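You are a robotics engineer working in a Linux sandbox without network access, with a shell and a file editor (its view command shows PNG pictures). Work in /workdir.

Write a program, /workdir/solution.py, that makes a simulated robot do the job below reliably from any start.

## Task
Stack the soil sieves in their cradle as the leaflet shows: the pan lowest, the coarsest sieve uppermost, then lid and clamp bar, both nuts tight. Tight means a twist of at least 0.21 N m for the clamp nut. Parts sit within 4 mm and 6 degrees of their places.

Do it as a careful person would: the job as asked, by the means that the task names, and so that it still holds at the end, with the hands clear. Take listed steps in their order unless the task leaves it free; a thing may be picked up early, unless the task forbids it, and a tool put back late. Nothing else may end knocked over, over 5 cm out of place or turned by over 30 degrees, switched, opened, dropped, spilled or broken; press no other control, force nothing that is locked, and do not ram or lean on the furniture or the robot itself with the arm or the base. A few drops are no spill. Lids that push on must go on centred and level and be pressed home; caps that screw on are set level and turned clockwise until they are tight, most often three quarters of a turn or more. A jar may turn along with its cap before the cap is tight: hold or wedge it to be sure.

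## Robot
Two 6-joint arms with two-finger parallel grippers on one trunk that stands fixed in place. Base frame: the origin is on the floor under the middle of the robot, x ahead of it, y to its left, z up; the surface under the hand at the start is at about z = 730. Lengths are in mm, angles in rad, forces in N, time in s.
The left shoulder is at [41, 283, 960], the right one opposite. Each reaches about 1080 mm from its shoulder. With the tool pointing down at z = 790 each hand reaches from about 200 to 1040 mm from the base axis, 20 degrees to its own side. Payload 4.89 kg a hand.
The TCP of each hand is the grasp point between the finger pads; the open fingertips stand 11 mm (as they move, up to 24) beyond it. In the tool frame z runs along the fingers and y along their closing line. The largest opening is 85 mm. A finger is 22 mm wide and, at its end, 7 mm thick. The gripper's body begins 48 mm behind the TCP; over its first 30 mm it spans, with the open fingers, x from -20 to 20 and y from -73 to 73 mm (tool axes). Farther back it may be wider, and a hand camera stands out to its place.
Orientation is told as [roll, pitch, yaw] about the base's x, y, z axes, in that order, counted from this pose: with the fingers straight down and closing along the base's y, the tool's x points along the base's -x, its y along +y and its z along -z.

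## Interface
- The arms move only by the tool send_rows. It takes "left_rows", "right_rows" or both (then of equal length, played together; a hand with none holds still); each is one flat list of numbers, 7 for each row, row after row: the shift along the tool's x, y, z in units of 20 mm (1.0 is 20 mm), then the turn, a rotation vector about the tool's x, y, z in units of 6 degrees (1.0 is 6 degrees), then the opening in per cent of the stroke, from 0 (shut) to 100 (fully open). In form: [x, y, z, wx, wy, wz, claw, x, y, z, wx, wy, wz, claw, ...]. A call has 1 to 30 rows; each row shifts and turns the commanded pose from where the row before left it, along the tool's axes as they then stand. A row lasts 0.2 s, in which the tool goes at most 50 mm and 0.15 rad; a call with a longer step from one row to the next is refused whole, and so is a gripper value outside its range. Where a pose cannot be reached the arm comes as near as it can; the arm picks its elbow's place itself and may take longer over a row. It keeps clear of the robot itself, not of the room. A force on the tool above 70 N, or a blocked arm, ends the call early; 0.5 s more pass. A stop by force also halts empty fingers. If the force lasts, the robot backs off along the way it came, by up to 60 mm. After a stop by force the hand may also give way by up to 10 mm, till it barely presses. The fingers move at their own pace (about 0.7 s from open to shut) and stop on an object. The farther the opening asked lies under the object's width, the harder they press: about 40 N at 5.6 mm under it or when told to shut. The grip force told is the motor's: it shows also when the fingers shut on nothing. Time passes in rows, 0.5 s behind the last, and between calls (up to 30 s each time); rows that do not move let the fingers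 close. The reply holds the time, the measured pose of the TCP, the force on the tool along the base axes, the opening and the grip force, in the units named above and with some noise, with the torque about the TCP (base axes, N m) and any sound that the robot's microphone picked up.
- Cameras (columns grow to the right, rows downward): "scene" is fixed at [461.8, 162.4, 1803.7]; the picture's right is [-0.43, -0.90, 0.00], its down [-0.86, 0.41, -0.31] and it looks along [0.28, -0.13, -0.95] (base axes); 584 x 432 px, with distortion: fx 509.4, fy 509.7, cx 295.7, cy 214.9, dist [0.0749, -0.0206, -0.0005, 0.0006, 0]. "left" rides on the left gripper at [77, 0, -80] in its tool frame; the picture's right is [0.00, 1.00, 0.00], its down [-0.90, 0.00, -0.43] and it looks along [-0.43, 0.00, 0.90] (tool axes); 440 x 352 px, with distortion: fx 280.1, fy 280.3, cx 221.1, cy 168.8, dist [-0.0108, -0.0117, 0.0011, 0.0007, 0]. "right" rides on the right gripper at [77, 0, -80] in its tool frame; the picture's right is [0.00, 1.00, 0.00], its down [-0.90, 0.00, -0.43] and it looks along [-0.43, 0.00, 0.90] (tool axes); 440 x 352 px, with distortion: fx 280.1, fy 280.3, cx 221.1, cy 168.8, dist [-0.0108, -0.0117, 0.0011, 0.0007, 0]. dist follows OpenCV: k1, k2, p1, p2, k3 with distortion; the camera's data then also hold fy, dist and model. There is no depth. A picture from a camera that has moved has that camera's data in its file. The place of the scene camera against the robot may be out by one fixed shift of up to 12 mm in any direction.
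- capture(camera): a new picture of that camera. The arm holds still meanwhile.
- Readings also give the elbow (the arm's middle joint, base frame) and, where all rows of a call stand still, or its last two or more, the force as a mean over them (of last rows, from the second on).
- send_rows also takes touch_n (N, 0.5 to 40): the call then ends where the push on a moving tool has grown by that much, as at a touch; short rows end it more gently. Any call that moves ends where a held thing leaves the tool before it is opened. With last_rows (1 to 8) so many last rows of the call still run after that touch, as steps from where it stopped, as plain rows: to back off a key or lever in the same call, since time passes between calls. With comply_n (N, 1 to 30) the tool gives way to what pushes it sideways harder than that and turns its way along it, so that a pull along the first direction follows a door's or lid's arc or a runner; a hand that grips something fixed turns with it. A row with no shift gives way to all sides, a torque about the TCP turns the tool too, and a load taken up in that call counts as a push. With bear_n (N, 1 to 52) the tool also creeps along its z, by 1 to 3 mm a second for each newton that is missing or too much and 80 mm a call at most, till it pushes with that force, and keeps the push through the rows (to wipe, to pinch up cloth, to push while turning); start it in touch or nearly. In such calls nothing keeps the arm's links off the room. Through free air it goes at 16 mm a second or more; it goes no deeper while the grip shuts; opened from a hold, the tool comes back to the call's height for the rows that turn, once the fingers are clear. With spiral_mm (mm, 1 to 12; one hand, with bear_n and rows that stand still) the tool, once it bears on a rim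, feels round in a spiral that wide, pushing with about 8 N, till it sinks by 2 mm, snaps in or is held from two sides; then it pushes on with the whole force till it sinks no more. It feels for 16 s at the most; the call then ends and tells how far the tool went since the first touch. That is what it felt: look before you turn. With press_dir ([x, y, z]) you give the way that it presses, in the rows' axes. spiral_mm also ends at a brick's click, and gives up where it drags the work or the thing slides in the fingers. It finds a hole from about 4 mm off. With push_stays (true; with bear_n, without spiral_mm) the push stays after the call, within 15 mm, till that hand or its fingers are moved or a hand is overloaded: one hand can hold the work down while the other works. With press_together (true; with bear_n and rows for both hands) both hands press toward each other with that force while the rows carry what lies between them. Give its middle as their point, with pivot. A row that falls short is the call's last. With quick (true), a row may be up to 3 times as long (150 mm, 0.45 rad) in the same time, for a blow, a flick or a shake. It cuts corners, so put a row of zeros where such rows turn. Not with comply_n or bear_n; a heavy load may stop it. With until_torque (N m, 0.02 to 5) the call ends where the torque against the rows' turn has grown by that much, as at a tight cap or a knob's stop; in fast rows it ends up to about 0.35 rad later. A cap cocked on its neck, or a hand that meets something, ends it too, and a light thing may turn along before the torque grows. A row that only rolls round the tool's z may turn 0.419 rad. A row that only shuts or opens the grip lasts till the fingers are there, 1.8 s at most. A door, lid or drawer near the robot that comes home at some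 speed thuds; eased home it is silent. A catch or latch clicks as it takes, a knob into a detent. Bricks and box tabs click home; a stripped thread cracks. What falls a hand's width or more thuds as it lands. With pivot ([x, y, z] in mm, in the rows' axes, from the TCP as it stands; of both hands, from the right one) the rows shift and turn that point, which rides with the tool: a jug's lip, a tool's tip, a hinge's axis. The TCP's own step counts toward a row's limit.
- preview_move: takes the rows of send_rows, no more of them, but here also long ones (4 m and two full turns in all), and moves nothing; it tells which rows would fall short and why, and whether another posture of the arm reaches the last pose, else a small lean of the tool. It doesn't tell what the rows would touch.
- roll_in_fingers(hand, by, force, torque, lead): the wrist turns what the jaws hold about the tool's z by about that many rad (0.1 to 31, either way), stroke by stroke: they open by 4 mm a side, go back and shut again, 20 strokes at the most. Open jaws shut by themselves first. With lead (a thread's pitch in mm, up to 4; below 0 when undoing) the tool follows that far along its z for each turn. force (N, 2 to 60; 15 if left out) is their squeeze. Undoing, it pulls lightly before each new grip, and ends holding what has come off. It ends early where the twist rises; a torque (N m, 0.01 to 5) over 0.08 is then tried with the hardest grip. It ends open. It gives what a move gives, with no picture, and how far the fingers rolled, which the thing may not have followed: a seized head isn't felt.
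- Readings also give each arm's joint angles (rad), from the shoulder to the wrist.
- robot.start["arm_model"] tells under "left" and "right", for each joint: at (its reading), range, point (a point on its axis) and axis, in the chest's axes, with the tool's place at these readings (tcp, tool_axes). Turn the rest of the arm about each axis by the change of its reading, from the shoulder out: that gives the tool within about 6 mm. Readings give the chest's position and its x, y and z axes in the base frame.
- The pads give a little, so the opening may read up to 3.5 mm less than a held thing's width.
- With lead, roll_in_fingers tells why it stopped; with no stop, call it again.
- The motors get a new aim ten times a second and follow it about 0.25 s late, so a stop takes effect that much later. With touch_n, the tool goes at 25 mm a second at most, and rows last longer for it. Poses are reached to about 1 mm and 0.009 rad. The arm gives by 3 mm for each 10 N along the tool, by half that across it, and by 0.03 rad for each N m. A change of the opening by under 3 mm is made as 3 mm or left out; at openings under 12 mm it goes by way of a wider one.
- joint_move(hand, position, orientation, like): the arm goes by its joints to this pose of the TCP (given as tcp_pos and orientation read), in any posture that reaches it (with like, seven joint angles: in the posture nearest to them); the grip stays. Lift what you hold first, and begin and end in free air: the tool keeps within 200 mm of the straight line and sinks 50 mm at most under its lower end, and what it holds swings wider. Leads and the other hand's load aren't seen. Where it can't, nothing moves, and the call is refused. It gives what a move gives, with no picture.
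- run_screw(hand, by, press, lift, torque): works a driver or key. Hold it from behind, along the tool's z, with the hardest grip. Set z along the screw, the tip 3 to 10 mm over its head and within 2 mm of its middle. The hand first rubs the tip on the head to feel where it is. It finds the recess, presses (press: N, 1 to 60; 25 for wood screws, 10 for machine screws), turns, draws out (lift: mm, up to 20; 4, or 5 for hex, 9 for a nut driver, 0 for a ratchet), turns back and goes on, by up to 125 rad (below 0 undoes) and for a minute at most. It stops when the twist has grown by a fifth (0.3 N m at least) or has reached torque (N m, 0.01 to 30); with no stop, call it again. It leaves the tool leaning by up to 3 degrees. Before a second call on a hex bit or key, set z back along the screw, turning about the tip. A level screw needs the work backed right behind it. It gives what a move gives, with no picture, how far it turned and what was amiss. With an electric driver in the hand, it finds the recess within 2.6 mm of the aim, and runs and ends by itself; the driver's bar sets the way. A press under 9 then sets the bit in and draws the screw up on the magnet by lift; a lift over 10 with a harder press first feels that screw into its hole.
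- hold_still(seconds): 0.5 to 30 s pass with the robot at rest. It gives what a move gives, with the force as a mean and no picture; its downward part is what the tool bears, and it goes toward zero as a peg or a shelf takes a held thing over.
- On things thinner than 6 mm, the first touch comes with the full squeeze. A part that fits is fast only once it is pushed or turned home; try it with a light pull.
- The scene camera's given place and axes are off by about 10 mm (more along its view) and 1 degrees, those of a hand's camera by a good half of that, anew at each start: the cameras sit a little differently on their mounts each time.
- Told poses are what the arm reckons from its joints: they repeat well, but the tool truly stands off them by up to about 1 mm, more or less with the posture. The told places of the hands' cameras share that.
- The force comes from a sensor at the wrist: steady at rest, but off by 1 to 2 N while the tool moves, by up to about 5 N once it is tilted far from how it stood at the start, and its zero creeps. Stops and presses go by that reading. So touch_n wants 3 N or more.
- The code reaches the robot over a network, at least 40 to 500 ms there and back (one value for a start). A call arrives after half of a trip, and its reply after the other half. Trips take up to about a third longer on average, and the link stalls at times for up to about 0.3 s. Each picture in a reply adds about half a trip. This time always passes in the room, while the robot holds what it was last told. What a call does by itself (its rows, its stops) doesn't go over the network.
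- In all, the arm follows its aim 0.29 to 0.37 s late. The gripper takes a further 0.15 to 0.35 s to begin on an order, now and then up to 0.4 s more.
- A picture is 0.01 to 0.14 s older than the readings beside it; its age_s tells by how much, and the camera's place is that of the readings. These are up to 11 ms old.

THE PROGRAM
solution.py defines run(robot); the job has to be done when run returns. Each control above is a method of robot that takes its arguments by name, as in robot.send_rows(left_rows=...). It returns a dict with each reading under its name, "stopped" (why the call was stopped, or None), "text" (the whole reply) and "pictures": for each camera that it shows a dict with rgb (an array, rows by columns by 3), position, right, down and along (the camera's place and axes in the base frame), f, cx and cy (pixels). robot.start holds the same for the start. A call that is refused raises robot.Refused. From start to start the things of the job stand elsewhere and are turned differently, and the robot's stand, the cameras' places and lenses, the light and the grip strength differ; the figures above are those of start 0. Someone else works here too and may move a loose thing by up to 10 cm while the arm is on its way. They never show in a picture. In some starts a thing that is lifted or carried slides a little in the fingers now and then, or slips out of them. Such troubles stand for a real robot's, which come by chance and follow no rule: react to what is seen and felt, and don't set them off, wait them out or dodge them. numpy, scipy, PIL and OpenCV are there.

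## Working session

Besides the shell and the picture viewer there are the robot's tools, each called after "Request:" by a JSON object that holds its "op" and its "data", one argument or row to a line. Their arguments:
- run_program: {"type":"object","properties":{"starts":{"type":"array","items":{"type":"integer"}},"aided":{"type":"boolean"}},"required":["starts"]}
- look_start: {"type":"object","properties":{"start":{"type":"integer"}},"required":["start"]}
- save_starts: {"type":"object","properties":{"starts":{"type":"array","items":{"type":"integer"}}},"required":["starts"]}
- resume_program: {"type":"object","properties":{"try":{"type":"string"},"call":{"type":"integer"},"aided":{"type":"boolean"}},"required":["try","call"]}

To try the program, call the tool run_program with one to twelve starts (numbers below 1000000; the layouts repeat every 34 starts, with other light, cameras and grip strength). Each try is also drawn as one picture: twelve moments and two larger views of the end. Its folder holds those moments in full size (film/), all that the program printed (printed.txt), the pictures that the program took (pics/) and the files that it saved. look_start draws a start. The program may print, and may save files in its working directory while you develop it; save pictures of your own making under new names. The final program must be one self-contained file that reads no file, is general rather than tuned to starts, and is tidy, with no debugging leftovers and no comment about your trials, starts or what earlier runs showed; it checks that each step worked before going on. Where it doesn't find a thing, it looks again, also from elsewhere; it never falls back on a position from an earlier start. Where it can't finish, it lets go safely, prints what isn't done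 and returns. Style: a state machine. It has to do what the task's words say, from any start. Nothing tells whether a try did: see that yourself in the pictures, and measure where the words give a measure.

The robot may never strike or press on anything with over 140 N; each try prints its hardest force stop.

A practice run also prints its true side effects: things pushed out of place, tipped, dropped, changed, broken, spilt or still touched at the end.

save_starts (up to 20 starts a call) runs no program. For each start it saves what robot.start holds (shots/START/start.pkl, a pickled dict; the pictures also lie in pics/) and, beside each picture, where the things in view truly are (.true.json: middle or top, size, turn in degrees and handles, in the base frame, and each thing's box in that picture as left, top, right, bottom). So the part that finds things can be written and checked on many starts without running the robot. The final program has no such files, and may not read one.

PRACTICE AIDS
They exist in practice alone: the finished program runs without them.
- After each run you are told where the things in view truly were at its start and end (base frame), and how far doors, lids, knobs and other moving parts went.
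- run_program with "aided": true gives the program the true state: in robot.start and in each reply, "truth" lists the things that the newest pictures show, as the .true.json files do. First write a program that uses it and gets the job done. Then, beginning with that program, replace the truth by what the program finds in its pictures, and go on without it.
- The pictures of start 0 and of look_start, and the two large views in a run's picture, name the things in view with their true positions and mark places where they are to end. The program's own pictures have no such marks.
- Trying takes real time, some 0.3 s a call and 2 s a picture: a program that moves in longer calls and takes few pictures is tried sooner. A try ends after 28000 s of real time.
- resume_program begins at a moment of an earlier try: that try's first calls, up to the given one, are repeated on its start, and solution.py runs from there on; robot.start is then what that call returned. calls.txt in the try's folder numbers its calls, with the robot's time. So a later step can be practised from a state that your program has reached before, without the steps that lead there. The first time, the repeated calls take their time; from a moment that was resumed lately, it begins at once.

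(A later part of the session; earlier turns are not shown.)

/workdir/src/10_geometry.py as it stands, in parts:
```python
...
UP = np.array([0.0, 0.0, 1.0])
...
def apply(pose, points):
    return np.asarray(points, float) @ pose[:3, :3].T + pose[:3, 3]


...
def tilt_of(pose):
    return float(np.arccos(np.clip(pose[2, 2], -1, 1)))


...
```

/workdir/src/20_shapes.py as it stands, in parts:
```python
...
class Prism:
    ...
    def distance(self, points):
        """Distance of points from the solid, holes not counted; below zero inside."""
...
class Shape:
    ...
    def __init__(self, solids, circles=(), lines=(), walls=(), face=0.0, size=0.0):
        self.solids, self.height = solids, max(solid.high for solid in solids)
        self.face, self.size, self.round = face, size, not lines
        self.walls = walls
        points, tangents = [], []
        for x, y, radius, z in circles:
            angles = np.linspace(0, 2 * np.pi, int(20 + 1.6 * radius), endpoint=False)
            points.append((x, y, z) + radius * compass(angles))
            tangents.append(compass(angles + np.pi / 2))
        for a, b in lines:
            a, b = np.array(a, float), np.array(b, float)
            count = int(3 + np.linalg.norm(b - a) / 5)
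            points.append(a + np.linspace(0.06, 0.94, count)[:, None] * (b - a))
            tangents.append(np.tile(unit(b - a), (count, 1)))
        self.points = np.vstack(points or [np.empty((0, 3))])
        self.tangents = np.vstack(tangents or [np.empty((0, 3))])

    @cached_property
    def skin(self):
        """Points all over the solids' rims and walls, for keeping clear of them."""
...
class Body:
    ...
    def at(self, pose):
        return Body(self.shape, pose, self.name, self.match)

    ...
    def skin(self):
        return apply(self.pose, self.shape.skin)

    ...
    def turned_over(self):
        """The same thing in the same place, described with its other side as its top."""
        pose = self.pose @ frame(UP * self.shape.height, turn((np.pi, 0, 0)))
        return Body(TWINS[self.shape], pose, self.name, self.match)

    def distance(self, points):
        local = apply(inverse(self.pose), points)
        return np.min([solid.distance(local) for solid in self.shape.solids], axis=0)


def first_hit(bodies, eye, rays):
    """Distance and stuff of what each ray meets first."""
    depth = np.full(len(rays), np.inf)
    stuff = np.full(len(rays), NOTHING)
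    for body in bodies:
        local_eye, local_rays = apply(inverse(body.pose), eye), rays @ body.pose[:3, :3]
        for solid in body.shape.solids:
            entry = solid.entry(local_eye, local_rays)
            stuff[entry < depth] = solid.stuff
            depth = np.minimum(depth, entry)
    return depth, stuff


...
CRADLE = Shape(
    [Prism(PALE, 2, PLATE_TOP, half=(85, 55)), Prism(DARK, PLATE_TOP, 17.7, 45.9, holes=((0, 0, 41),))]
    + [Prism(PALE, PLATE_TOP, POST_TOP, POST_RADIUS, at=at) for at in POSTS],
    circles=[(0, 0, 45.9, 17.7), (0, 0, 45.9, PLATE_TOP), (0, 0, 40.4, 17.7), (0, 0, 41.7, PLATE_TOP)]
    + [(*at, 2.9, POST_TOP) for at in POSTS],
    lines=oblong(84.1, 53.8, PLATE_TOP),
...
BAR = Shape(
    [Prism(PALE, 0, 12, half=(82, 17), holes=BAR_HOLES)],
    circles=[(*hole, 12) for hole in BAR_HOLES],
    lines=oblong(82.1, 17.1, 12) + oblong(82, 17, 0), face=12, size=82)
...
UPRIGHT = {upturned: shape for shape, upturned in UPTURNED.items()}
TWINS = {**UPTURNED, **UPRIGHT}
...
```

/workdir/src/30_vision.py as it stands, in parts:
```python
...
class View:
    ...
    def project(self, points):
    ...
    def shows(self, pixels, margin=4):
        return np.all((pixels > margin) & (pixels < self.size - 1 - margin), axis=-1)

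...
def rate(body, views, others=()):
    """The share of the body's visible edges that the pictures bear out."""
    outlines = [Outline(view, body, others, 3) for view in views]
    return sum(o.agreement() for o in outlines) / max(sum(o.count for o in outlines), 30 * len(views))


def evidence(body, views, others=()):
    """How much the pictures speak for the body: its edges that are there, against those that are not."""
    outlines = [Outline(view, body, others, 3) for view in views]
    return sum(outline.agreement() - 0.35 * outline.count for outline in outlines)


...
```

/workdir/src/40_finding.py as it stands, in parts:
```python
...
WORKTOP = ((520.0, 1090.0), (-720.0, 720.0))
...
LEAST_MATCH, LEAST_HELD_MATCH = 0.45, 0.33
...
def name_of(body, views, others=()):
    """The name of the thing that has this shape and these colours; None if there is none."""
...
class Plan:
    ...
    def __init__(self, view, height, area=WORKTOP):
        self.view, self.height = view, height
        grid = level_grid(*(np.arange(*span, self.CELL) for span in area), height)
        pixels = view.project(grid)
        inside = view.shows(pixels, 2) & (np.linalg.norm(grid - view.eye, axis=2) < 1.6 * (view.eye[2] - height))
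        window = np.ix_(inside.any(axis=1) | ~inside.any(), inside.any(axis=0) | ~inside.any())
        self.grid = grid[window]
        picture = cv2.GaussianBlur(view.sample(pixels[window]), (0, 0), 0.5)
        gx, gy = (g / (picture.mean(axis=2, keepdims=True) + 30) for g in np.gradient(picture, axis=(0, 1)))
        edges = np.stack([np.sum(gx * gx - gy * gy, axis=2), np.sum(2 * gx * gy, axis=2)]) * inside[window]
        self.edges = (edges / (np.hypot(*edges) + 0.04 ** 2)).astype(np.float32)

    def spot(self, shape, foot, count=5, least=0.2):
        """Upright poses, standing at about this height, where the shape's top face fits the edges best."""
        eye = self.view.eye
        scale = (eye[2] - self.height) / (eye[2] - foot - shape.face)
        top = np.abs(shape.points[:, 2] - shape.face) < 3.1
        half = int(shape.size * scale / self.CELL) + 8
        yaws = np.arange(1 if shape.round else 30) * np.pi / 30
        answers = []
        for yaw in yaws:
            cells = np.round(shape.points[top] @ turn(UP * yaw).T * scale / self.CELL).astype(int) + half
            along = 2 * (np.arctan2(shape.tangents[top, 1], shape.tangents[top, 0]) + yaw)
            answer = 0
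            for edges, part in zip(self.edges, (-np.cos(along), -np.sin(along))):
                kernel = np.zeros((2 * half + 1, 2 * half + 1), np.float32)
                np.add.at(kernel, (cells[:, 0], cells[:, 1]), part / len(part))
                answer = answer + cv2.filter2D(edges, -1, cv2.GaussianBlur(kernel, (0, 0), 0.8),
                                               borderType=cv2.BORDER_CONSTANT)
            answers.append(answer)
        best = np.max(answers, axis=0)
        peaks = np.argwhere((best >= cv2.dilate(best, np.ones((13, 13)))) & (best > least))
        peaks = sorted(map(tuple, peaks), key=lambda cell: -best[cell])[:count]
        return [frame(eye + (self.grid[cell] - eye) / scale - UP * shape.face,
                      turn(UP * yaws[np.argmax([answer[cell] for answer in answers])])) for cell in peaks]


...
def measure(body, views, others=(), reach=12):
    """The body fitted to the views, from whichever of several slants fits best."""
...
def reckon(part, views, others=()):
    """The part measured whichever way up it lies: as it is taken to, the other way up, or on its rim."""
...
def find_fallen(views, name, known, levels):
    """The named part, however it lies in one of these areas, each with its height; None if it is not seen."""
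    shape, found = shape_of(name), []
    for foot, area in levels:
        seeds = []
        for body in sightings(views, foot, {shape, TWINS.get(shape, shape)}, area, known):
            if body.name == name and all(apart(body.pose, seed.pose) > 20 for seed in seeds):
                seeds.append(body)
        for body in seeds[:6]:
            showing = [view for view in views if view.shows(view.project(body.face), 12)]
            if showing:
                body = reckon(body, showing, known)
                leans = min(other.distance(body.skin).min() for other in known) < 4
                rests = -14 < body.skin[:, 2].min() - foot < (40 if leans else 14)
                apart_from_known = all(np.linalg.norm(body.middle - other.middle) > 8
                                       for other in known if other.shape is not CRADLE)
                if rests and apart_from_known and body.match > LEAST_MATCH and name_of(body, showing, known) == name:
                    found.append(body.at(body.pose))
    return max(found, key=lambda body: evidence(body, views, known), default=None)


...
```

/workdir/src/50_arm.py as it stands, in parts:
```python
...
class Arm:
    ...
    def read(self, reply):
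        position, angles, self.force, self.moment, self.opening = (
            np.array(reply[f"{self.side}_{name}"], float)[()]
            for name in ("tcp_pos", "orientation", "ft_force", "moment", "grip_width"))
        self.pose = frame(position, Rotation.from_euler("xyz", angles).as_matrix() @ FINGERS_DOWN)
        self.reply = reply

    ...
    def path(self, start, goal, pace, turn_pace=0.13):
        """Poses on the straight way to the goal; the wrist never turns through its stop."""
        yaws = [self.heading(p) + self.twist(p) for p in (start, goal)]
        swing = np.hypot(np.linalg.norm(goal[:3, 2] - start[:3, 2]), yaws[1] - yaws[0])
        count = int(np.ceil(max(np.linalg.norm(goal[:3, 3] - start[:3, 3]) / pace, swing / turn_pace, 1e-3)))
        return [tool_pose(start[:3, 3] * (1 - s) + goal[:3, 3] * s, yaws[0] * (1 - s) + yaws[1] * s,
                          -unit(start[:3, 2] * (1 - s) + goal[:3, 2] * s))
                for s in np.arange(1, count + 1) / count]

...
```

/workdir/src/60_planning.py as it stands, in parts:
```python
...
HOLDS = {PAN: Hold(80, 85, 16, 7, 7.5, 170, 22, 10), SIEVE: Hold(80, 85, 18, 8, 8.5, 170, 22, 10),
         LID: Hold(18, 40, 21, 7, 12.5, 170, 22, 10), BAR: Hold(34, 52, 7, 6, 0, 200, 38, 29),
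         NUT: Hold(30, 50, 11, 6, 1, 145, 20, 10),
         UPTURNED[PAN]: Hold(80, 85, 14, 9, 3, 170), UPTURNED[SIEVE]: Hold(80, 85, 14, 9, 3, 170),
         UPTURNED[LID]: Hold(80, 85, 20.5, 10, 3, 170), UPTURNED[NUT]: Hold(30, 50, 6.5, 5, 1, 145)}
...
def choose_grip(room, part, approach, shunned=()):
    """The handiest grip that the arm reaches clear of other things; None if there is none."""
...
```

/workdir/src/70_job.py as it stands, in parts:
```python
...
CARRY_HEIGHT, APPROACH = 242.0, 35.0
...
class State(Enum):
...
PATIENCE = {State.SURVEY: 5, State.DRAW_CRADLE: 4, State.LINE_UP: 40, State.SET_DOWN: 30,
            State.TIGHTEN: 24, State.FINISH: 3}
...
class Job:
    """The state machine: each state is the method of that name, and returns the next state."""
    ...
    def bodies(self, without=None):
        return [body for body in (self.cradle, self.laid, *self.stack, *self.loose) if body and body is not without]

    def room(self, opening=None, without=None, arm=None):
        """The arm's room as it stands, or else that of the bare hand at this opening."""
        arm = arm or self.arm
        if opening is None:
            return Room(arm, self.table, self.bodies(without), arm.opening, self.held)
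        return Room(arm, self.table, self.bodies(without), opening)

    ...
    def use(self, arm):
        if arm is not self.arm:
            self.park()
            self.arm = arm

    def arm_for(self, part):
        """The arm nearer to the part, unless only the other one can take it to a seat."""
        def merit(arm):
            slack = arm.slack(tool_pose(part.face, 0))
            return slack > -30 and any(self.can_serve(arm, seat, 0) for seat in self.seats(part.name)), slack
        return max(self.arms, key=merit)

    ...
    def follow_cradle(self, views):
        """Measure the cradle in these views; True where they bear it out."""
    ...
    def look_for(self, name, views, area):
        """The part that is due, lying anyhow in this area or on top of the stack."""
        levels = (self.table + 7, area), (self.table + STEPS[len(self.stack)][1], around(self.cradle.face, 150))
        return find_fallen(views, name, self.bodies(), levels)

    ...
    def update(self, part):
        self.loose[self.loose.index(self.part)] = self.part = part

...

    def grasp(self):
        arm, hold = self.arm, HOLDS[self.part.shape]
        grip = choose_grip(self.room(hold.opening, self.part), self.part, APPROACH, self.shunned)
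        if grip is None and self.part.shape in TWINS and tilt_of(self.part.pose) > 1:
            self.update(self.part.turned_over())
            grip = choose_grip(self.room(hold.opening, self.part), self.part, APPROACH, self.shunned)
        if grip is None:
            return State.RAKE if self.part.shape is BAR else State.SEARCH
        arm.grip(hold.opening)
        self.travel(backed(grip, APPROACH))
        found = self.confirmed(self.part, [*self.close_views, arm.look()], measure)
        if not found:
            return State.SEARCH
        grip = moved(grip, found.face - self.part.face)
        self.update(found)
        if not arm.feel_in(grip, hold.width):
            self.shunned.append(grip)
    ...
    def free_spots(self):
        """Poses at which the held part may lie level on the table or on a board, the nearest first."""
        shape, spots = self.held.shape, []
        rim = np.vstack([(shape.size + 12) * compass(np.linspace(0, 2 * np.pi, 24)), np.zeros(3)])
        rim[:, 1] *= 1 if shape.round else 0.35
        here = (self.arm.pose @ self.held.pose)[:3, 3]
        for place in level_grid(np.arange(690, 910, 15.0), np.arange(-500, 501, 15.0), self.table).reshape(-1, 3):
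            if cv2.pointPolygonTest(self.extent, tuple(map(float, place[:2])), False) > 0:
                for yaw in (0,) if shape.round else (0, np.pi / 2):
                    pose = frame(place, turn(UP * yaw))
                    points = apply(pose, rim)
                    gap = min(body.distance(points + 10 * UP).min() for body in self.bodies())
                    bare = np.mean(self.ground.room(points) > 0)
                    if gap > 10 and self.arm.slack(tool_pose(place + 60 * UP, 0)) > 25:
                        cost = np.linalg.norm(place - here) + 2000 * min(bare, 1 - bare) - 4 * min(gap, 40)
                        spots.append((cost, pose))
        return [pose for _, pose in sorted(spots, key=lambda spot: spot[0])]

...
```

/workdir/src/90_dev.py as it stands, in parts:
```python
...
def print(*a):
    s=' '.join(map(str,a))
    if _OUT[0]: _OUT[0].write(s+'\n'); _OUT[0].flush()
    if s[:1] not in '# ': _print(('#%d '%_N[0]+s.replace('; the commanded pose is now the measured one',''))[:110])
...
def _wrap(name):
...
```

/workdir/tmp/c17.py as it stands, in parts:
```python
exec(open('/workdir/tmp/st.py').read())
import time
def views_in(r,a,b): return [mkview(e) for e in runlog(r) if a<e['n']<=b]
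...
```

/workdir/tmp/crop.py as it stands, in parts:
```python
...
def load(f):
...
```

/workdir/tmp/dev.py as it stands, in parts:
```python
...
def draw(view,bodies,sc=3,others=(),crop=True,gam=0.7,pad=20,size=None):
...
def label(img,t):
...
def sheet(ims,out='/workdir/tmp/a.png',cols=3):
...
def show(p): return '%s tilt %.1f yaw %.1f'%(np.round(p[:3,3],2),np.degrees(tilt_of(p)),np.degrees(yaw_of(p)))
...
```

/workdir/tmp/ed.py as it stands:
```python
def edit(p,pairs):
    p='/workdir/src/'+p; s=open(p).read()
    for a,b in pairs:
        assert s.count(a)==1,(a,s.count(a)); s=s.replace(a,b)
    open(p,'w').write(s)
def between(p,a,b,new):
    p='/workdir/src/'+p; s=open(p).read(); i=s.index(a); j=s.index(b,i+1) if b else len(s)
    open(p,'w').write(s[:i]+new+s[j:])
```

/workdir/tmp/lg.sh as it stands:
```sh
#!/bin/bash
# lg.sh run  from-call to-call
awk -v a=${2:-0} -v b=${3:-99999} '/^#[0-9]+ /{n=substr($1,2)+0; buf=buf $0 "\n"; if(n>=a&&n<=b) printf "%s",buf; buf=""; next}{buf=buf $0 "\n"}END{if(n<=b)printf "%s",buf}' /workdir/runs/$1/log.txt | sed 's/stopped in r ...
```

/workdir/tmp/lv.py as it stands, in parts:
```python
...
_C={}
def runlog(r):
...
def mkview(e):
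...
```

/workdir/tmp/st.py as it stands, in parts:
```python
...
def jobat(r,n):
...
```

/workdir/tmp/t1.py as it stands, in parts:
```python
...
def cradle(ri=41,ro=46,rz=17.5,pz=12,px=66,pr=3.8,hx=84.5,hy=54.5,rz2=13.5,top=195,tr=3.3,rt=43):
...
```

```bash
cd /workdir; python3 - <<'E'
exec(open('/workdir/tmp/ed.py').read())
edit('40_finding.py',[("""        window = np.ix_(inside.any(axis=1) | ~inside.any(), inside.any(axis=0) | ~inside.any())
""","""        window = np.ix_(*(shown | (shown.sum() < 4) for shown in (inside.any(axis=1), inside.any(axis=0))))
""")])
edit('70_job.py',[("""        arm, hold = self.arm, HOLDS[self.part.shape]
        grip = choose_grip(self.room(hold.opening, self.part), self.part, APPROACH, self.shunned)
        if grip is None and self.part.shape in TWINS and tilt_of(self.part.pose) > 1:
            self.update(self.part.turned_over())
            grip = choose_grip(self.room(hold.opening, self.part), self.part, APPROACH, self.shunned)
        if grip is None:
            return State.RAKE if self.part.shape is BAR else State.SEARCH
""","""        grip = self.plan_grip()
        if grip is None and self.part.shape in TWINS and tilt_of(self.part.pose) > 1:
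            self.update(self.part.turned_over())
            grip = self.plan_grip()
        if grip is None:
            return State.RAKE if self.part.shape is BAR else State.SEARCH
        arm, hold = self.arm, HOLDS[self.part.shape]
"""),("""    def grasp(self):
""","""    def plan_grip(self):
        return choose_grip(self.room(HOLDS[self.part.shape].opening, self.part), self.part, APPROACH, self.shunned)

    def grasp(self):
""")])
E
tmp/mk.sh; cat tmp/dev.py | head -60; time python3 tmp/c17.py
```

```text
import pickle,glob,sys,json
for f in sorted(glob.glob('/workdir/src/[0-7]*.py')): exec(compile(open(f).read(),f,'exec'),globals())
np.set_printoptions(precision=3,suppress=True,linewidth=160)
CAM_IN_TOOL=None
def loadpic(f):
    r=pickle.load(open(f,'rb')); (c,p),=r['pictures'].items(); return c,p,r
def told_mount(start,h):
    p=start[h] if h in start else start['pictures'][h]
    cam=frame(p['position'],Rotation.from_matrix(np.column_stack([p[k] for k in('right','down','along')])).as_matrix())
    tool=frame(start[h+'_tcp_pos'],Rotation.from_euler('xyz',start[h+'_orientation']).as_matrix()@FINGERS_DOWN)
    return inverse(tool)@cam
def oldview(f,mounts,start,opening=85):
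    c,p,r=loadpic(f)
    v=View(p,mounts[c],np.eye(4),opening)
    v.tool=v.told@inverse(told_mount(start,c)); v.screens=[Body(fingers_shape(opening),v.tool)]
    return v
def draw(view,bodies,sc=3,others=(),crop=True,gam=0.7,pad=20,size=None):
    img=np.clip(view.rgb/255,0,1)**gam*255
    img=cv2.resize(img.astype(np.uint8)[:,:,::-1],None,fx=sc,fy=sc,interpolation=cv2.INTER_CUBIC).copy()
    P=[]
    for b in bodies:
        o=Outline(view,b,others,3)
        if not o.count: continue
        off,pl=o.matches(1.5); P.append(o.pixels)
        for q,n,d,w in zip(o.pixels,o.normals,off,pl):
            a=((q+.5)*sc-.5); 
            good=w>0.3 and abs(d)<1
            cv2.circle(img,tuple(np.round(a*16).astype(int)),20,(0,255,0) if good else (0,0,255),-1,cv2.LINE_AA,4)
    if crop and P:
        P=np.vstack(P); lo=np.maximum(P.min(0)-pad,0).astype(int)*sc; hi=(P.max(0)+pad).astype(int)*sc
        img=img[lo[1]:hi[1],lo[0]:hi[0]]
    img=cv2.rotate(img,cv2.ROTATE_180)
    if size: 
        k=size/max(img.shape[:2]); img=cv2.resize(img,None,fx=k,fy=k,interpolation=cv2.INTER_AREA if k<1 else cv2.INTER_CUBIC)
    return img
def label(img,t):
    img=img.copy()
    for k,l in enumerate(str(t).split('\n')): cv2.putText(img,l,(3,13+14*k),0,0.45,(0,0,0),3);cv2.putText(img,l,(3,13+14*k),0,0.45,(0,255,255),1)
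    return img
def sheet(ims,out='/workdir/tmp/a.png',cols=3):
    h=max(i.shape[0] for i in ims); w=max(i.shape[1] for i in ims)
    M=np.zeros((-(-len(ims)//cols)*h,cols*w,3),np.uint8)
    for k,i in enumerate(ims): M[k//cols*h:k//cols*h+i.shape[0],k%cols*w:k%cols*w+i.shape[1]]=i
    cv2.imwrite(out,M)
def show(p): return '%s tilt %.1f yaw %.1f'%(np.round(p[:3,3],2),np.degrees(tilt_of(p)),np.degrees(yaw_of(p)))
def shape_fit(make,params,sig,sets,reaches=(3,2,2),verbose=True,mounts=None):
    """sets: list of [pose, views, freedom, paint]; fits params and poses (and mounts) jointly"""
    names=list(sig); params=dict(params); p0=dict(params); starts=[s[0].copy() for s in sets]
    V=[v for s in sets for v in s[1]]; M=list(mounts or [])
    for reach in reaches:
        rows=[];mis=[];wts=[];a0=len(names)+6*len(sets);a1=a0+6*len(M);n=a1+6*len(V)
        sh=make(**params); alts=[make(**{**params,k:params[k]+1e-4}) for k in names]; vi=-1
        for j,(pose,views,fr,paint) in enumerate(sets):
            for v in views:
                vi+=1
                o=Outline(v,Body(sh,pose,paint),(),reach+1)
                if not o.count: continue
                off,pl=o.matches(reach*.7)
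                e=apply(inverse(pose),v.eye); P,_=sh.edges(e)
                idx=[np.argmin(np.abs(P-q).sum(1)) for q in o.points]
020_start14 3 blue sieve ('[865.33 116.57 749.51] tilt 17.9 yaw 0.6', array([861.092, 117.365, 762.83 ]), True, 0.76) 10s
020_start14 8 blue sieve ('[864.91 119.93 747.92] tilt 17.1 yaw -0.7', array([861.373, 117.801, 761.296]), True, 0.79) 8s
020_start5 3 nut ('[ 974.14 -112.73  745.38] tilt 89.2 yaw -43.7', array([ 973.957, -104.678,  745.5  ]), False, 0.79) 13s
020_start5 8 nut ('[ 974.09 -112.99  745.95] tilt 86.2 yaw 2.6', array([ 973.702, -104.963,  746.476]), False, 0.89) 25s
020_start3 3 yellow sieve ('[759.39 -57.8  762.35] tilt 19.4 yaw 0.7', array([760.648, -53.314, 775.556]), False, 0.92) 10s
020_start3 8 yellow sieve ('[759.53 -57.84 762.24] tilt 19.4 yaw 0.0', array([760.826, -53.358, 775.446]), False, 0.86) 12s
020_start10 9 lid ('[742.86 -80.45 751.31] tilt 24.0 yaw -0.6', array([739.249, -75.773, 764.556]), True, 0.79) 33s
real	1m53.187s
user	1m52.686s
sys	0m0.366s
```

```bash
cd /workdir; cat > tmp/c18.py <<'E'
exec(open('/workdir/tmp/st.py').read())
def views_in(r,a,b): return [mkview(e) for e in runlog(r) if a<e['n']<=b]
r='020_start10'; runlog(r); n=min(_C[r]['states'],key=lambda k:abs(k-764)); j,_=jobat(r,n); V=views_in(r,739,764)
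print(show(j.cradle.pose),[(b.name,show(b.pose)) for b in j.loose])
f=j.look_for('lid',V,WORKTOP)
print(show(f.pose))
ims=[label(draw(v,[f],2,j.bodies(),crop=False,size=500),'%d %.2f'%(v.n,rate(f,[v],j.bodies()))) for v in V if v.shows(v.project(f.face),12)]
sheet(ims)
E
python3 tmp/c18.py; tmp/lg.sh 020_start10 700 800
```

```text
[741.66 -81.11 730.  ] tilt 0.0 yaw 38.3 [('bar', '[923.82 229.6  744.3 ] tilt 0.1 yaw 84.5'), ('lid', '[1033.24  127.58  748.25] tilt 11.7 yaw -0.6'), ('nut', '[ 950.97 -293.65  738.65] tilt 2.4 yaw -0.0'), ('nut', '[ 908.14 -520.72  729.14] tilt 0.9 yaw -0.7')]
[742.86 -80.45 751.31] tilt 24.0 yaw -0.6
 seen purple sieve: [741.6 -79.9 867.9] t0.3 y13 m0.83 (3 views)
#700 t1251 c1 r check -> CHOOSE cradle [741.9 -81.1 730. ] t0.0 y38 m0.86
#712 t1251 c0 r choose -> INSPECT ======== lid
 seen lid: [ 668.7 -362.9 738.1] t0.1 y-0 m0.75 (2 views)
#712 t1262 c1 r inspect -> GRASP 
 grip [ 668.6 -362.9 777. ] t0.1 y-0 rel tilt 0 twist 7 slack 317 gap 201
 seen lid: [ 668.6 -362.9 738. ] t0.1 y-0 m0.73 (3 views)
 feel_in True off [0.6 0.2 0.1] w17.6
#719 t1276 c2 r grasp -> CARRY held [ -0.7 0.1 -39.3] t0.0 y-0 m0.82 w17.6
 ~ ['heard: thud, thud']
CARRY: DROP lid at [ 668. -363. 217.], cradle [742. -81.]
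#730 t1285 c0 r recover -> SEARCH 
#732 t1296 c1 r search -> CHOOSE bar(923,229)0.93 nut(951,-293)0.92 nut(908,-520)0.86
#741 t1296 c0 r choose -> SURVEY 
#741 t1324 c1 l survey -> TAKE_STOCK 
#764 t1324 c28 l take_stock -> CHECK bar(923,229)0.93 lid(1031,128)0.54 nut(951,-294)0.91 nut(908,-520)0.86
 seen purple sieve: [742. -80.4 868.1] t0.6 y13 m0.85 (3 views)
#764 t1366 c1 l check -> CHOOSE cradle [742.4 -81.8 730. ] t0.0 y38 m0.87
#774 t1366 c0 l choose -> INSPECT ======== lid
 seen lid: NO [778, 781]
#774 t1377 c1 l inspect -> SEARCH 
#781 t1389 c3 l search -> CHOOSE bar(923,229)0.93 nut(951,-294)0.91 nut(908,-520)0.86
#792 t1389 c0 l choose -> SURVEY 
#792 t1423 c1 l survey -> TAKE_STOCK 
```

View /workdir/tmp/a.png

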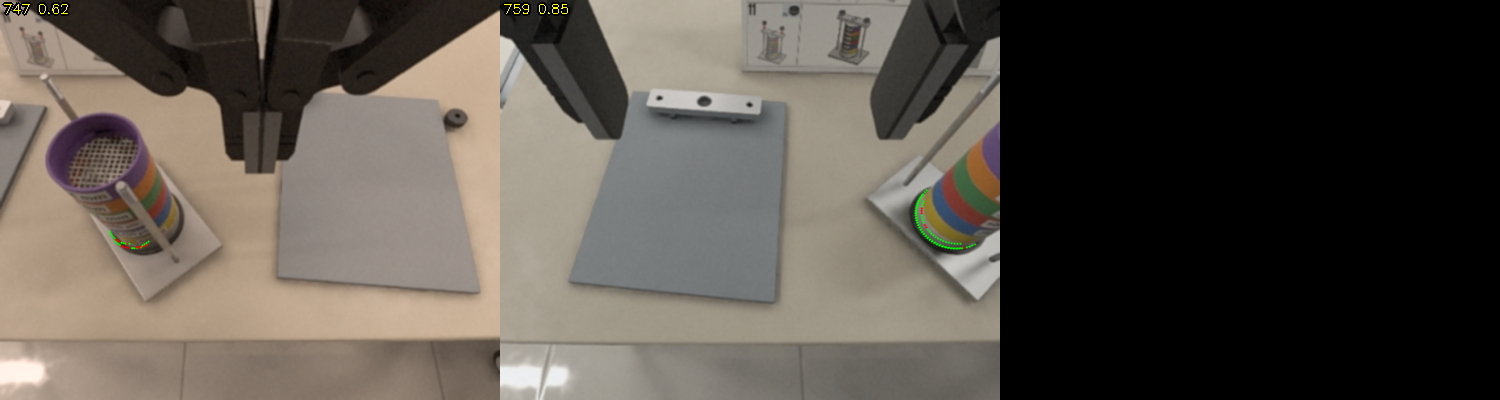

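```bash
cd /workdir; python3 - <<'E'
exec(open('/workdir/tmp/ed.py').read())
edit('20_shapes.py',[("""        self.tangents = np.vstack(tangents or [np.empty((0, 3))])
""","""        self.tangents = np.vstack(tangents or [np.empty((0, 3))])
        self.on_top = np.abs(self.points[:, 2] - face) < 3.1
""")])
edit('40_finding.py',[("""        top = np.abs(shape.points[:, 2] - shape.face) < 3.1
""","""        top = shape.on_top
"""),("""                leans = min(other.distance(body.skin).min() for other in known) < 4
                rests = -14 < body.skin[:, 2].min() - foot < (40 if leans else 14)
                apart_from_known = all(np.linalg.norm(body.middle - other.middle) > 8
                                       for other in known if other.shape is not CRADLE)
                if rests and apart_from_known and body.match > LEAST_MATCH and name_of(body, showing, known) == name:
                    found.append(body.at(body.pose))
""","""                leans = distance_from(known, body.skin).min() < 4
                rests = -14 < body.skin[:, 2].min() - foot < (40 if leans else 14)
                free = np.mean(distance_from(known, apply(body.pose, body.shape.points[body.shape.on_top])) > 2) > 0.6
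                if rests and free and body.match > LEAST_MATCH and name_of(body, showing, known) == name:
                    found.append(body)
""")])
edit('20_shapes.py',[("""def first_hit(bodies""","""def distance_from(bodies, points):
    return np.min([body.distance(points) for body in bodies], axis=0)


def first_hit(bodies""")])
edit('70_job.py',[("gap = min(body.distance(points + 10 * UP).min() for body in self.bodies())","gap = distance_from(self.bodies(), points + 10 * UP).min()")])
E
tmp/mk.sh; (time python3 tmp/c17.py > tmp/o17.txt 2>&1 &) ; cat > tmp/c19.py <<'E'
exec(open('/workdir/tmp/st.py').read())
import time
# reckon vs measure on normal inspections and checks
for r in sys.argv[1:]:
    L=runlog(r); S=_C[r]['states']; ns=sorted(S)
    for a,b in zip(ns,ns[1:]):
        nm=S[a][0]
        V=[mkview(e) for e in L if a<e['n']<=b and e['state'] in('inspect','check')]
        if not V: continue
        j,_=jobat(r,a); st=V[0].e['state']
        if st=='inspect': p=j.part
        else:
            if not j.follow_cradle(V): continue
            p=j.laid
        if not p: continue
        O=j.bodies(p); t=time.time(); m=measure(p,V,O); k=reckon(p,V,O)
        bad=k.shape is not m.shape or np.linalg.norm((k.pose-m.pose)[:3,3])>1.5 or abs(tilt_of(k.pose)-tilt_of(m.pose))>0.05
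        print('!!' if bad else '  ',r,a,st,p.name,show(m.pose),'%.2f'%m.match,(show(k.pose),k.shape in UPRIGHT,round(k.match,2),round(evidence(k,V,O)),round(evidence(m,V,O))) if bad else '','%.0fs'%(time.time()-t),flush=True)
E
timeout 560 python3 tmp/c19.py 019_start1 019_start12 019_start15 019_start16 019_start18 019_start21 019_start23 > tmp/o19.txt 2>&1; cat tmp/o17.txt; wc -l tmp/o19.txt; grep '!!' tmp/o19.txt; tail -3 tmp/o19.txt
```

```text
020_start14 3 blue sieve ('[865.33 116.57 749.51] tilt 17.9 yaw 0.6', array([861.092, 117.365, 762.83 ]), True, 0.76) 10s
020_start14 8 blue sieve ('[864.91 119.93 747.92] tilt 17.1 yaw -0.7', array([861.373, 117.801, 761.296]), True, 0.79) 8s
020_start5 3 nut ('[ 974.14 -112.73  745.38] tilt 89.2 yaw -43.7', array([ 973.957, -104.678,  745.5  ]), False, 0.79) 13s
020_start5 8 nut ('[ 974.09 -112.99  745.95] tilt 86.2 yaw 2.6', array([ 973.702, -104.963,  746.476]), False, 0.89) 25s
020_start3 3 yellow sieve ('[759.39 -57.8  762.35] tilt 19.4 yaw 0.7', array([760.648, -53.314, 775.556]), False, 0.92) 10s
020_start3 8 yellow sieve ('[759.53 -57.84 762.24] tilt 19.4 yaw 0.0', array([760.826, -53.358, 775.446]), False, 0.86) 12s
020_start10 9 lid ('[1050.02   58.94  752.04] tilt 52.5 yaw -94.9', array([1039.235,   54.93 ,  760.87 ]), True, 0.49) 34s
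168 tmp/o19.txt
   019_start23 640 check nut [820.25 -96.19 913.54] tilt 0.5 yaw 30.1 0.81  3s
   019_start23 650 inspect nut [ 971.86 -525.59  738.3 ] tilt 1.1 yaw 0.0 0.83  2s
   019_start23 691 check nut [785.44  31.44 913.03] tilt 0.5 yaw 35.7 0.85  3s
real	1m52.896s
user	1m51.653s
sys	0m0.461s
```

```bash
cd /workdir; cat > src/95_exp.py <<'E'

_todo=['yellow sieve','nut','lid','pan']; _flips=Counter(); _to=Job.turn_over
def _choose(j):
    while _todo and (_flips[_todo[0]]>=2 or not [p for p in j.loose if p.name==_todo[0]] or _flips[_todo[0],0]>4): _todo.pop(0)
    if not _todo: return State.FINISH
    _flips[_todo[0],0]+=1
    j.part=[p for p in j.loose if p.name==_todo[0]][-1]
    j.use(j.arm_for(j.part)); return State.INSPECT
def _turn(j):
    a=j.arm; n=j.held.name; _to(j); _flips[n]+=j.arm is not a
    return State.SET_ASIDE
Job.choose=_choose; _wrap('choose'); Job.turn_over=_turn
Job.carry=lambda j:State.TURN_OVER
Job.check=lambda j:State.CHOOSE
for _s in (State.CHOOSE,State.INSPECT,State.GRASP,State.CHECK,State.SET_ASIDE,State.CARRY): PATIENCE[_s]=30
PATIENCE[State.RECOVER]=4
E
tmp/mk.sh
```

```text
(no output)
```

Request:
{"op": "run_program", "data": {
  "starts": [1]
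}}

```text
start 1: the program ran to its end; ended at 374 s after 215 calls; force stops 0; side effects: none; picture: runs/021_start1/film.png
truly, at the start (base frame, mm): sieve cradle middle [860.0, -37.0, 827.0], turned 51.0 degrees; sieve pan middle [838.0, 368.0, 748.0], turned -110.0 degrees; yellow soil sieve middle [678.0, -309.0, 752.0], turned -163.0 degrees; blue soil sieve middle [810.0, 132.0, 752.0], turned -95.0 degrees; red soil sieve middle [850.0, -426.0, 752.0], turned 137.0 degrees; green soil sieve middle [679.0, 278.0, 752.0], turned -147.0 degrees; orange soil sieve middle [829.0, -274.0, 752.0], turned -103.0 degrees; purple soil sieve middle [698.0, 137.0, 752.0], turned 68.0 degrees; sieve lid middle [665.0, -431.0, 752.0], turned -45.0 degrees; clamp bar middle [911.0, 179.0, 750.0], turned -79.0 degrees; clamp nut middle [967.0, -316.0, 741.0], turned 13.0 degrees; clamp nut middle [951.0, -232.0, 746.0], turned -73.0 degrees; clamp board middle [804.0, -330.0, 734.0], turned -95.0 degrees; sieve board middle [807.0, 244.0, 737.0], turned -94.0 degrees
truly, at the end (base frame, mm): sieve cradle middle [860.0, -37.0, 827.0], turned 51.0 degrees; sieve pan middle [838.0, 368.0, 748.0], turned -110.0 degrees; yellow soil sieve middle [705.0, -140.0, 744.0], turned -149.0 degrees; blue soil sieve middle [810.0, 132.0, 752.0], turned -95.0 degrees; red soil sieve middle [850.0, -426.0, 752.0], turned 137.0 degrees; green soil sieve middle [679.0, 278.0, 752.0], turned -147.0 degrees; orange soil sieve middle [829.0, -274.0, 752.0], turned -103.0 degrees; purple soil sieve middle [698.0, 137.0, 752.0], turned 68.0 degrees; sieve lid middle [665.0, -431.0, 752.0], turned -45.0 degrees; clamp bar middle [911.0, 179.0, 750.0], turned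 -79.0 degrees; clamp nut middle [967.0, -316.0, 741.0], turned 13.0 degrees; clamp nut middle [951.0, -232.0, 746.0], turned -73.0 degrees; clamp board middle [804.0, -330.0, 734.0], turned -95.0 degrees
#89 TURN_OVER: row 7 steps farther than a row can; nothing moved
#118 TURN_OVER: row 7 steps farther than a row can; nothing moved
#147 TURN_OVER: row 7 steps farther than a row can; nothing moved
#176 TURN_OVER: row 7 steps farther than a row can; nothing moved
#206 TURN_OVER: row 7 steps farther than a row can; nothing moved
#206 giving up: no progress in RECOVER
#215 not done: pan, yellow sieve, blue sieve, red sieve, green sieve, orange sieve, purple sieve, lid, bar, nu
```

```bash
cd /workdir; python3 - <<'E'
exec(open('/workdir/tmp/ed.py').read())
edit('50_arm.py',[("""        swing = np.hypot(np.linalg.norm(goal[:3, 2] - start[:3, 2]), yaws[1] - yaws[0])
""","""        tilting = 2 * np.linalg.norm(goal[:3, 2] - start[:3, 2]) / np.linalg.norm(goal[:3, 2] + start[:3, 2])
        swing = np.hypot(tilting, yaws[1] - yaws[0])
""")])
E
tmp/mk.sh; tmp/lg.sh 021_start1 60 125
```

```text
#68 t91 c27 r take_stock -> CHOOSE blu(810,132)0.89 yel(678,-310)0.84 gre(679,278)0.84 ora(831,-274)0.80 red(850,-427)0.77 pur(697,137)0.83 bar(911,179)0.92 pan(838,369)0.78 lid(666,-431)0.68 nut(951,
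#68 t91 c0 r choose -> INSPECT ======== yellow sieve
 seen yellow sieve: [ 678.2 -309.2 738.3] t0.3 y0 m0.91 (2 views)
#68 t130 c2 r inspect -> GRASP 
 grip [ 678.3 -309.2 761.4] t0.3 y0 rel tilt 0 twist 3 slack 300 gap 26
 seen yellow sieve: [ 678.1 -309.1 738.1] t0.1 y0 m0.91 (3 views)
 feel_in True off [0. 0.2 0.9] w79.5 F[1.2 0. 2.5]
#75 t145 c2 r grasp -> CARRY held [ 0.1 0.2 -23.8] t0.2 y0 m0.96 w79.5
TURN_OVER: row 7 steps farther than a row can; nothing moved
#89 t155 c0 r recover -> SET_ASIDE 
 ! #95 [ 705.6 -140.1 754.2] F[0.9 0.2 0.7] w79.5: : touch
 height 0.4 off [0.7 0.1] F[0.9 0.2 0.7]
#91 t170 c2 r set_aside -> CHECK 
#97 t170 c0 r choose -> INSPECT ======== yellow sieve
 seen yellow sieve: [ 705.8 -140. 730.1] t0.1 y10 m0.90 (2 views)
#97 t180 c2 r inspect -> GRASP 
 grip [ 705.8 -140. 753.2] t0.1 y10 rel tilt 0 twist -3 slack 225 gap 53
 seen yellow sieve: [ 705.8 -140. 730. ] t0.2 y10 m0.91 (3 views)
 feel_in True off [ 0.3 -0.3 0.8] w79.5 F[0. 0.9 3.4]
#104 t195 c2 r grasp -> CARRY held [ -0.2 0.2 -24. ] t0.1 y-0 m0.97 w79.5
TURN_OVER: row 7 steps farther than a row can; nothing moved
#118 t206 c0 r recover -> SET_ASIDE 
 ! #124 [ 706.1 -140.4 753.9] F[0.9 0.3 1.2] w79.5: : touch
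 height -0.1 off [ 0.8 -0.3] F[0.9 0.3 1.2]
#120 t220 c2 r set_aside -> CHECK 
```

Request:
{"op": "run_program", "data": {
  "starts": [1]
}}

```text
start 1: the program ran to its end; ended at 744 s after 405 calls; force stops 0; side effects: none; picture: runs/022_start1/film.png
truly, at the start (base frame, mm): sieve cradle middle [860.0, -37.0, 827.0], turned 51.0 degrees; sieve pan middle [838.0, 368.0, 748.0], turned -110.0 degrees; yellow soil sieve middle [678.0, -309.0, 752.0], turned -163.0 degrees; blue soil sieve middle [810.0, 132.0, 752.0], turned -95.0 degrees; red soil sieve middle [850.0, -426.0, 752.0], turned 137.0 degrees; green soil sieve middle [679.0, 278.0, 752.0], turned -147.0 degrees; orange soil sieve middle [829.0, -274.0, 752.0], turned -103.0 degrees; purple soil sieve middle [698.0, 137.0, 752.0], turned 68.0 degrees; sieve lid middle [665.0, -431.0, 752.0], turned -45.0 degrees; clamp bar middle [911.0, 179.0, 750.0], turned -79.0 degrees; clamp nut middle [967.0, -316.0, 741.0], turned 13.0 degrees; clamp nut middle [951.0, -232.0, 746.0], turned -73.0 degrees; clamp board middle [804.0, -330.0, 734.0], turned -95.0 degrees; sieve board middle [807.0, 244.0, 737.0], turned -94.0 degrees
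truly, at the end (base frame, mm): sieve cradle middle [860.0, -37.0, 827.0], turned 51.0 degrees; sieve pan middle [810.0, 310.0, 749.0], turned 101.0 degrees; yellow soil sieve middle [707.0, -141.0, 744.0], turned 47.0 degrees; blue soil sieve middle [810.0, 132.0, 752.0], turned -95.0 degrees; red soil sieve middle [850.0, -426.0, 752.0], turned 137.0 degrees; green soil sieve middle [679.0, 278.0, 752.0], turned -147.0 degrees; orange soil sieve middle [829.0, -274.0, 752.0], turned -103.0 degrees; purple soil sieve middle [698.0, 137.0, 752.0], turned 68.0 degrees; sieve lid middle [691.0, -5.0, 744.0], turned -125.0 degrees; clamp bar middle [911.0, 179.0, 750.0], turned -79.0 degrees; clamp nut middle [765.0, -365.0, 746.0], turned 170.0 degrees; clamp nut middle [951.0, -232.0, 746.0], turned -73.0 degrees; clamp board middle [804.0, -330.0, 734.0], turned -95.0 degrees
#405 not done: pan, yellow sieve, blue sieve, red sieve, green sieve, orange sieve, purple sieve, lid, bar, nu
```

```bash
cd /workdir; tmp/lg.sh 022_start1 75 405; python3 - <<'E'
import pickle
L=pickle.load(open('/workdir/runs/022_start1/log.pkl','rb'))
print([(e['n'],e['state'][:4]) for e in L['log'] if e['n']>75])
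E
```

```text
 grip [ 678.5 -309.5 760.9] t0.1 y0 rel tilt 0 twist 3 slack 302 gap 26
 seen yellow sieve: [ 678.4 -309.4 737.8] t0.2 y0 m0.90 (3 views)
 feel_in True off [-0.4 -0.1 0.5] w79.5 F[0.5 0.3 0. ]
#77 t145 c2 r grasp -> CARRY held [ 0.5 0.1 -23.6] t0.5 y0 m0.97 w79.5
 base yellow sieve shift [ 2.4 -3.1 2.2] m0.64
 feel_in True off [ 0.7 0.5 -0.9] w79.5 F[0.5 0.1 0.9]
#86 t174 c2 l turn_over -> CARRY held [ -3.5 -0.5 -14.3] t3.5 y90 m0.74 w79.5
 ! #108 [796.5 247.7 755.6] F[-0.2 0.4 0.7] w79.5: : touch
 ! #109 [797. 247.7 754.2] F[-0.1 0.9 0.2] w79.5: : touch
 height 9.7 off [ 0.1 -0.4] F[-0.1 0.9 0.2]
#104 t197 c2 l set_aside -> CHECK 
#111 t197 c0 l choose -> INSPECT ======== yellow sieve
 seen yellow sieve: [795.9 249.9 735.4] t5.4 y35 m0.56 (2 views) UPTURNED
#111 t205 c2 l inspect -> GRASP 
 grip [796. 248.2 753.4] t5.4 y-40 rel tilt 0 twist -35 slack 165 gap 19
 seen yellow sieve: [796. 249.8 735.5] t5.2 y35 m0.60 (3 views) UPTURNED
 feel_in True off [ 0.2 -0.3 1.6] w80.1 F[-0.4 0.6 2.3]
#117 t221 c2 l grasp -> TURN_OVER held [ -0.3 -0. -18.9] t0.1 y75 m0.73 w80.1
 base yellow sieve shift [ 0.6 -0.6 1.4] m0.44
 feel_in True off [-0.1 -0.2 0.8] w80.1 F[-0.4 0.4 -1.1]
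#126 t253 c2 r turn_over -> CARRY held [ -2.2 -0.2 -16.8] t0.4 y-165 m0.52 w79.5
 ! #150 [ 707.8 -139.4 757.6] F[1.2 0.6 1.3] w79.5: : touch
 ! #151 [ 708.2 -139.5 757.6] F[0.7 0.3 1.7] w79.5: : touch
 height 10.8 off [ 1.1 -0.3] F[0.7 0.3 1.7]
#146 t276 c2 r set_aside -> CHECK 
#153 t276 c0 r choose -> INSPECT ======== nut
 seen nut: [ 963.4 -315.3 734.3] t28.7 y-7 m0.77 (2 views)
#153 t286 c2 r inspect -> GRASP 
 grip [ 968.1 -316.6 762.9] t2.0 y-7 rel tilt 30 twist -5 slack 19 gap 22
 seen nut: [ 963.2 -314.9 734.8] t30.6 y-4 m0.79 (3 views)
 feel_in True off [ 0. -0.2 -0. ] w29.1 F[1.2 0.9 0.2]
#160 t301 c1 r grasp -> CARRY held [ -6.1 0.1 -28.7] t31.9 y2 m0.87 w29.1
 base nut shift [-0.3 -0.8 -0.5] m0.60
 feel_in True off [ 1.4 -0.3 -0.3] w29.1 F[ 2.5 -0.4 1. ]
#170 t331 c2 l turn_over -> CARRY held [ -1.8 -0.8 -21.6] t0.3 y87 m0.79 w29.1
 ! #192 [796.7 266.6 762.9] F[-0.5 -0.3 1.3] w29.1: : touch
 ! #193 [796.9 266.6 762.9] F[-0.6 0.1 1. ] w29.1: : touch
 height 11.3 off [0.6 0.1] F[-0.6 0.1 1. ]
#188 t353 c2 l set_aside -> CHECK 
#195 t353 c0 l choose -> INSPECT ======== nut
 seen nut: [796.9 265.6 738.5] t0.9 y115 m0.66 (2 views) UPTURNED
#195 t362 c2 l inspect -> GRASP 
 grip [796.5 265.5 764.2] t0.9 y-5 rel tilt 0 twist -3 slack 178 gap 14
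 seen nut: [796.2 265.3 738.6] t0.7 y115 m0.73 (3 views) UPTURNED
 feel_in True off [ 0.2 -0.2 0.3] w28.8 F[-0.2 0.5 0.8]
#201 t377 c1 l grasp -> TURN_OVER held [ -1.3 -0.6 -24.1] t0.2 y120 m0.83 w28.8
 base nut shift [ 0.6 -0.7 0.4] m0.66
 feel_in True off [ 0.2 -0.3 -0.2] w28.8 F[ 0.8 1.1 -0.4]
#210 t407 c1 r turn_over -> CARRY held [ -1.4 0.4 -26.2] t1.7 y150 m0.91 w28.8
 ! #233 [ 766. -365.5 765.8] F[0.5 0. 0.9] w28.8: : touch
 ! #234 [ 765.9 -365.5 765.8] F[0.3 0. 1.1] w28.8: : touch
 height 9.6 off [ 0.3 -0.1] F[0.3 0. 1.1]
#229 t429 c2 r set_aside -> CHECK 
#236 t429 c0 r choose -> INSPECT ======== lid
 seen lid: [ 666.1 -430.7 738. ] t0.3 y0 m0.72 (2 views)
#236 t439 c2 r inspect -> GRASP 
 grip [ 665.9 -430.6 776.8] t0.3 y-15 rel tilt 0 twist -1 slack 324 gap 61
 seen lid: [ 666.1 -430.7 738. ] t0.1 y0 m0.74 (3 views)
 feel_in True off [-0.2 -0.2 0.6] w17.9 F[ 1.1 0.3 -0.1]
#243 t454 c2 r grasp -> CARRY held [ 0.2 0.3 -39.6] t0.1 y15 m0.76 w17.9
 base lid shift [-0.7 -0. -0. ] m0.78
 feel_in True off [ 0.3 0.2 -0.4] w79.2 F[ 1.8 -1.6 0.9]
#252 t485 c2 l turn_over -> CARRY held [ 0.8 -1. -24.9] t0.5 y75 m0.77 w79.2
 ! #276 [795.9 252.2 762.6] F[-0.9 0.3 0.9] w79.2: : touch
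 ! #277 [795.8 252.2 762.6] F[-0.7 0.2 1. ] w79.2: : touch
 height 7.7 off [0.5 1. ] F[-0.7 0.2 1. ]
#272 t507 c2 l set_aside -> CHECK 
#279 t507 c0 l choose -> INSPECT ======== lid
 seen lid: [795.8 251.6 738.7] t0.7 y20 m0.74 (2 views) UPTURNED
#279 t515 c2 l inspect -> GRASP 
 grip [796.1 251.6 762.3] t0.7 y5 rel tilt 0 twist 7 slack 169 gap 16
 seen lid: [795.7 251.4 738.4] t0.3 y20 m0.74 (3 views) UPTURNED
 feel_in True off [ 0.3 -0.1 0.9] w79.2 F[-0.5 0.6 3.6]
#285 t530 c2 l grasp -> TURN_OVER held [ -0. -0.5 -24.5] t0.3 y15 m0.84 w79.2
 base lid shift [-0.8 0. 0.2] m0.70
 feel_in True off [-0.1 -0.2 -0.1] w17.9 F[ 2.1 -0.2 -2.2]
#294 t560 c2 r turn_over -> CARRY held [ -0.7 0. -38.9] t0.0 y-105 m0.82 w17.9
 ! #317 [691.5 -4.9 769.6] F[0. 0.4 0.2] w17.9: : touch
 height 0.7 off [ 0.9 -0.1] F[0. 0.4 0.2]
#313 t583 c2 r set_aside -> CHECK 
#319 t567 c0 l choose -> INSPECT ======== pan
 seen pan: [838. 365.3 737.7] t11.1 y-1 m0.65 (2 views)
#322 t597 c2 l inspect -> GRASP 
 grip [838.4 369.5 759.4] t11.1 y14 rel tilt 0 twist 5 slack 145 gap 56
 seen pan: [838.4 365.3 737.5] t11.0 y-1 m0.67 (3 views)
 feel_in True off [-0.3 0.6 0.6] w78.4 F[-1.1 0.8 4.8]
#328 t612 c2 l grasp -> CARRY held [ 0.2 -0.7 -22.6] t0.2 y-15 m0.71 w78.4
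 base pan shift [ 0. 1.7 -1.4] m0.63
 feel_in True off [0. 0.1 0.2] w78.4 F[ 2.5 0.8 -1.5]
#337 t642 c2 r turn_over -> CARRY held [ 2.4 0.4 -18. ] t0.9 y-75 m0.84 w78.4
 ! #359 [ 718.4 -259.1 754.6] F[0.8 0.7 1.1] w78.4: : touch
 ! #360 [ 718.4 -259.1 754.5] F[ 0.5 0.5 -0.1] w78.4: : touch
 height 6.5 off [ 0.5 -0.3] F[ 0.5 0.5 -0.1]
#355 t665 c2 r set_aside -> CHECK 
#362 t665 c0 r choose -> INSPECT ======== pan
 seen pan: [ 719.5 -260.1 738. ] t0.6 y-115 m0.89 (2 views) UPTURNED
#362 t674 c2 r inspect -> GRASP 
 grip [ 719.7 -260.1 756. ] t0.6 y5 rel tilt 0 twist 3 slack 248 gap 14
 seen pan: [ 719.5 -260. 737.8] t0.3 y-115 m0.89 (3 views) UPTURNED
 feel_in True off [ 0.5 -0.2 0. ] w78.4 F[0.5 0.5 0.1]
#369 t689 c2 r grasp -> TURN_OVER held [ -0.4 0.2 -18. ] t0.2 y-120 m0.91 w78.4
 base pan shift [ 0.3 -1. 0.6] m0.67
 feel_in True off [0.9 0.1 0.1] w78.4 F[1.3 0.9 1.4]
#378 t718 c2 l turn_over -> CARRY held [ -0.6 -0.7 -23.6] t0.4 y-150 m0.57 w78.4
 ! #400 [811.3 310.4 759.9] F[0. 1.1 0.9] w78.4: : touch
 ! #401 [811.6 310.4 759.9] F[-0.1 0.7 1.1] w78.4: : touch
 height 6.3 off [ 1. -0.3] F[-0.1 0.7 1.1]
#396 t741 c2 l set_aside -> CHECK 
#403 t741 c0 l choose -> FINISH ======== pan
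#403 t744 c0 l finish -> END 
not done: pan, yellow sieve, blue sieve, red sieve, green sieve, orange sieve, purple sieve, lid, bar, nut, nut, tightening
[(77, 'insp'), (81, 'gras'), (86, 'gras'), (91, 'turn'), (94, 'turn'), (104, 'turn'), (107, 'set_'), (114, 'insp'), (117, 'insp'), (121, 'gras'), (126, 'gras'), (131, 'turn'), (134, 'turn'), (146, 'turn'), (149, 'set_'), (157, 'insp'), (160, 'insp'), (165, 'gras'), (170, 'gras'), (175, 'turn'), (178, 'turn'), (188, 'turn'), (191, 'set_'), (199, 'insp'), (201, 'insp'), (205, 'gras'), (210, 'gras'), (214, 'turn'), (217, 'turn'), (229, 'turn'), (232, 'set_'), (240, 'insp'), (243, 'insp'), (247, 'gras'), (252, 'gras'), (257, 'turn'), (260, 'turn'), (272, 'turn'), (275, 'set_'), (282, 'insp'), (285, 'insp'), (289, 'gras'), (294, 'gras'), (299, 'turn'), (302, 'turn'), (313, 'turn'), (316, 'set_'), (325, 'insp'), (328, 'insp'), (332, 'gras'), (337, 'gras'), (342, 'turn'), (345, 'turn'), (355, 'turn'), (358, 'set_'), (366, 'insp'), (369, 'insp'), (373, 'gras'), (378, 'gras'), (383, 'turn'), (386, 'turn'), (396, 'turn'), (399, 'set_')]
```

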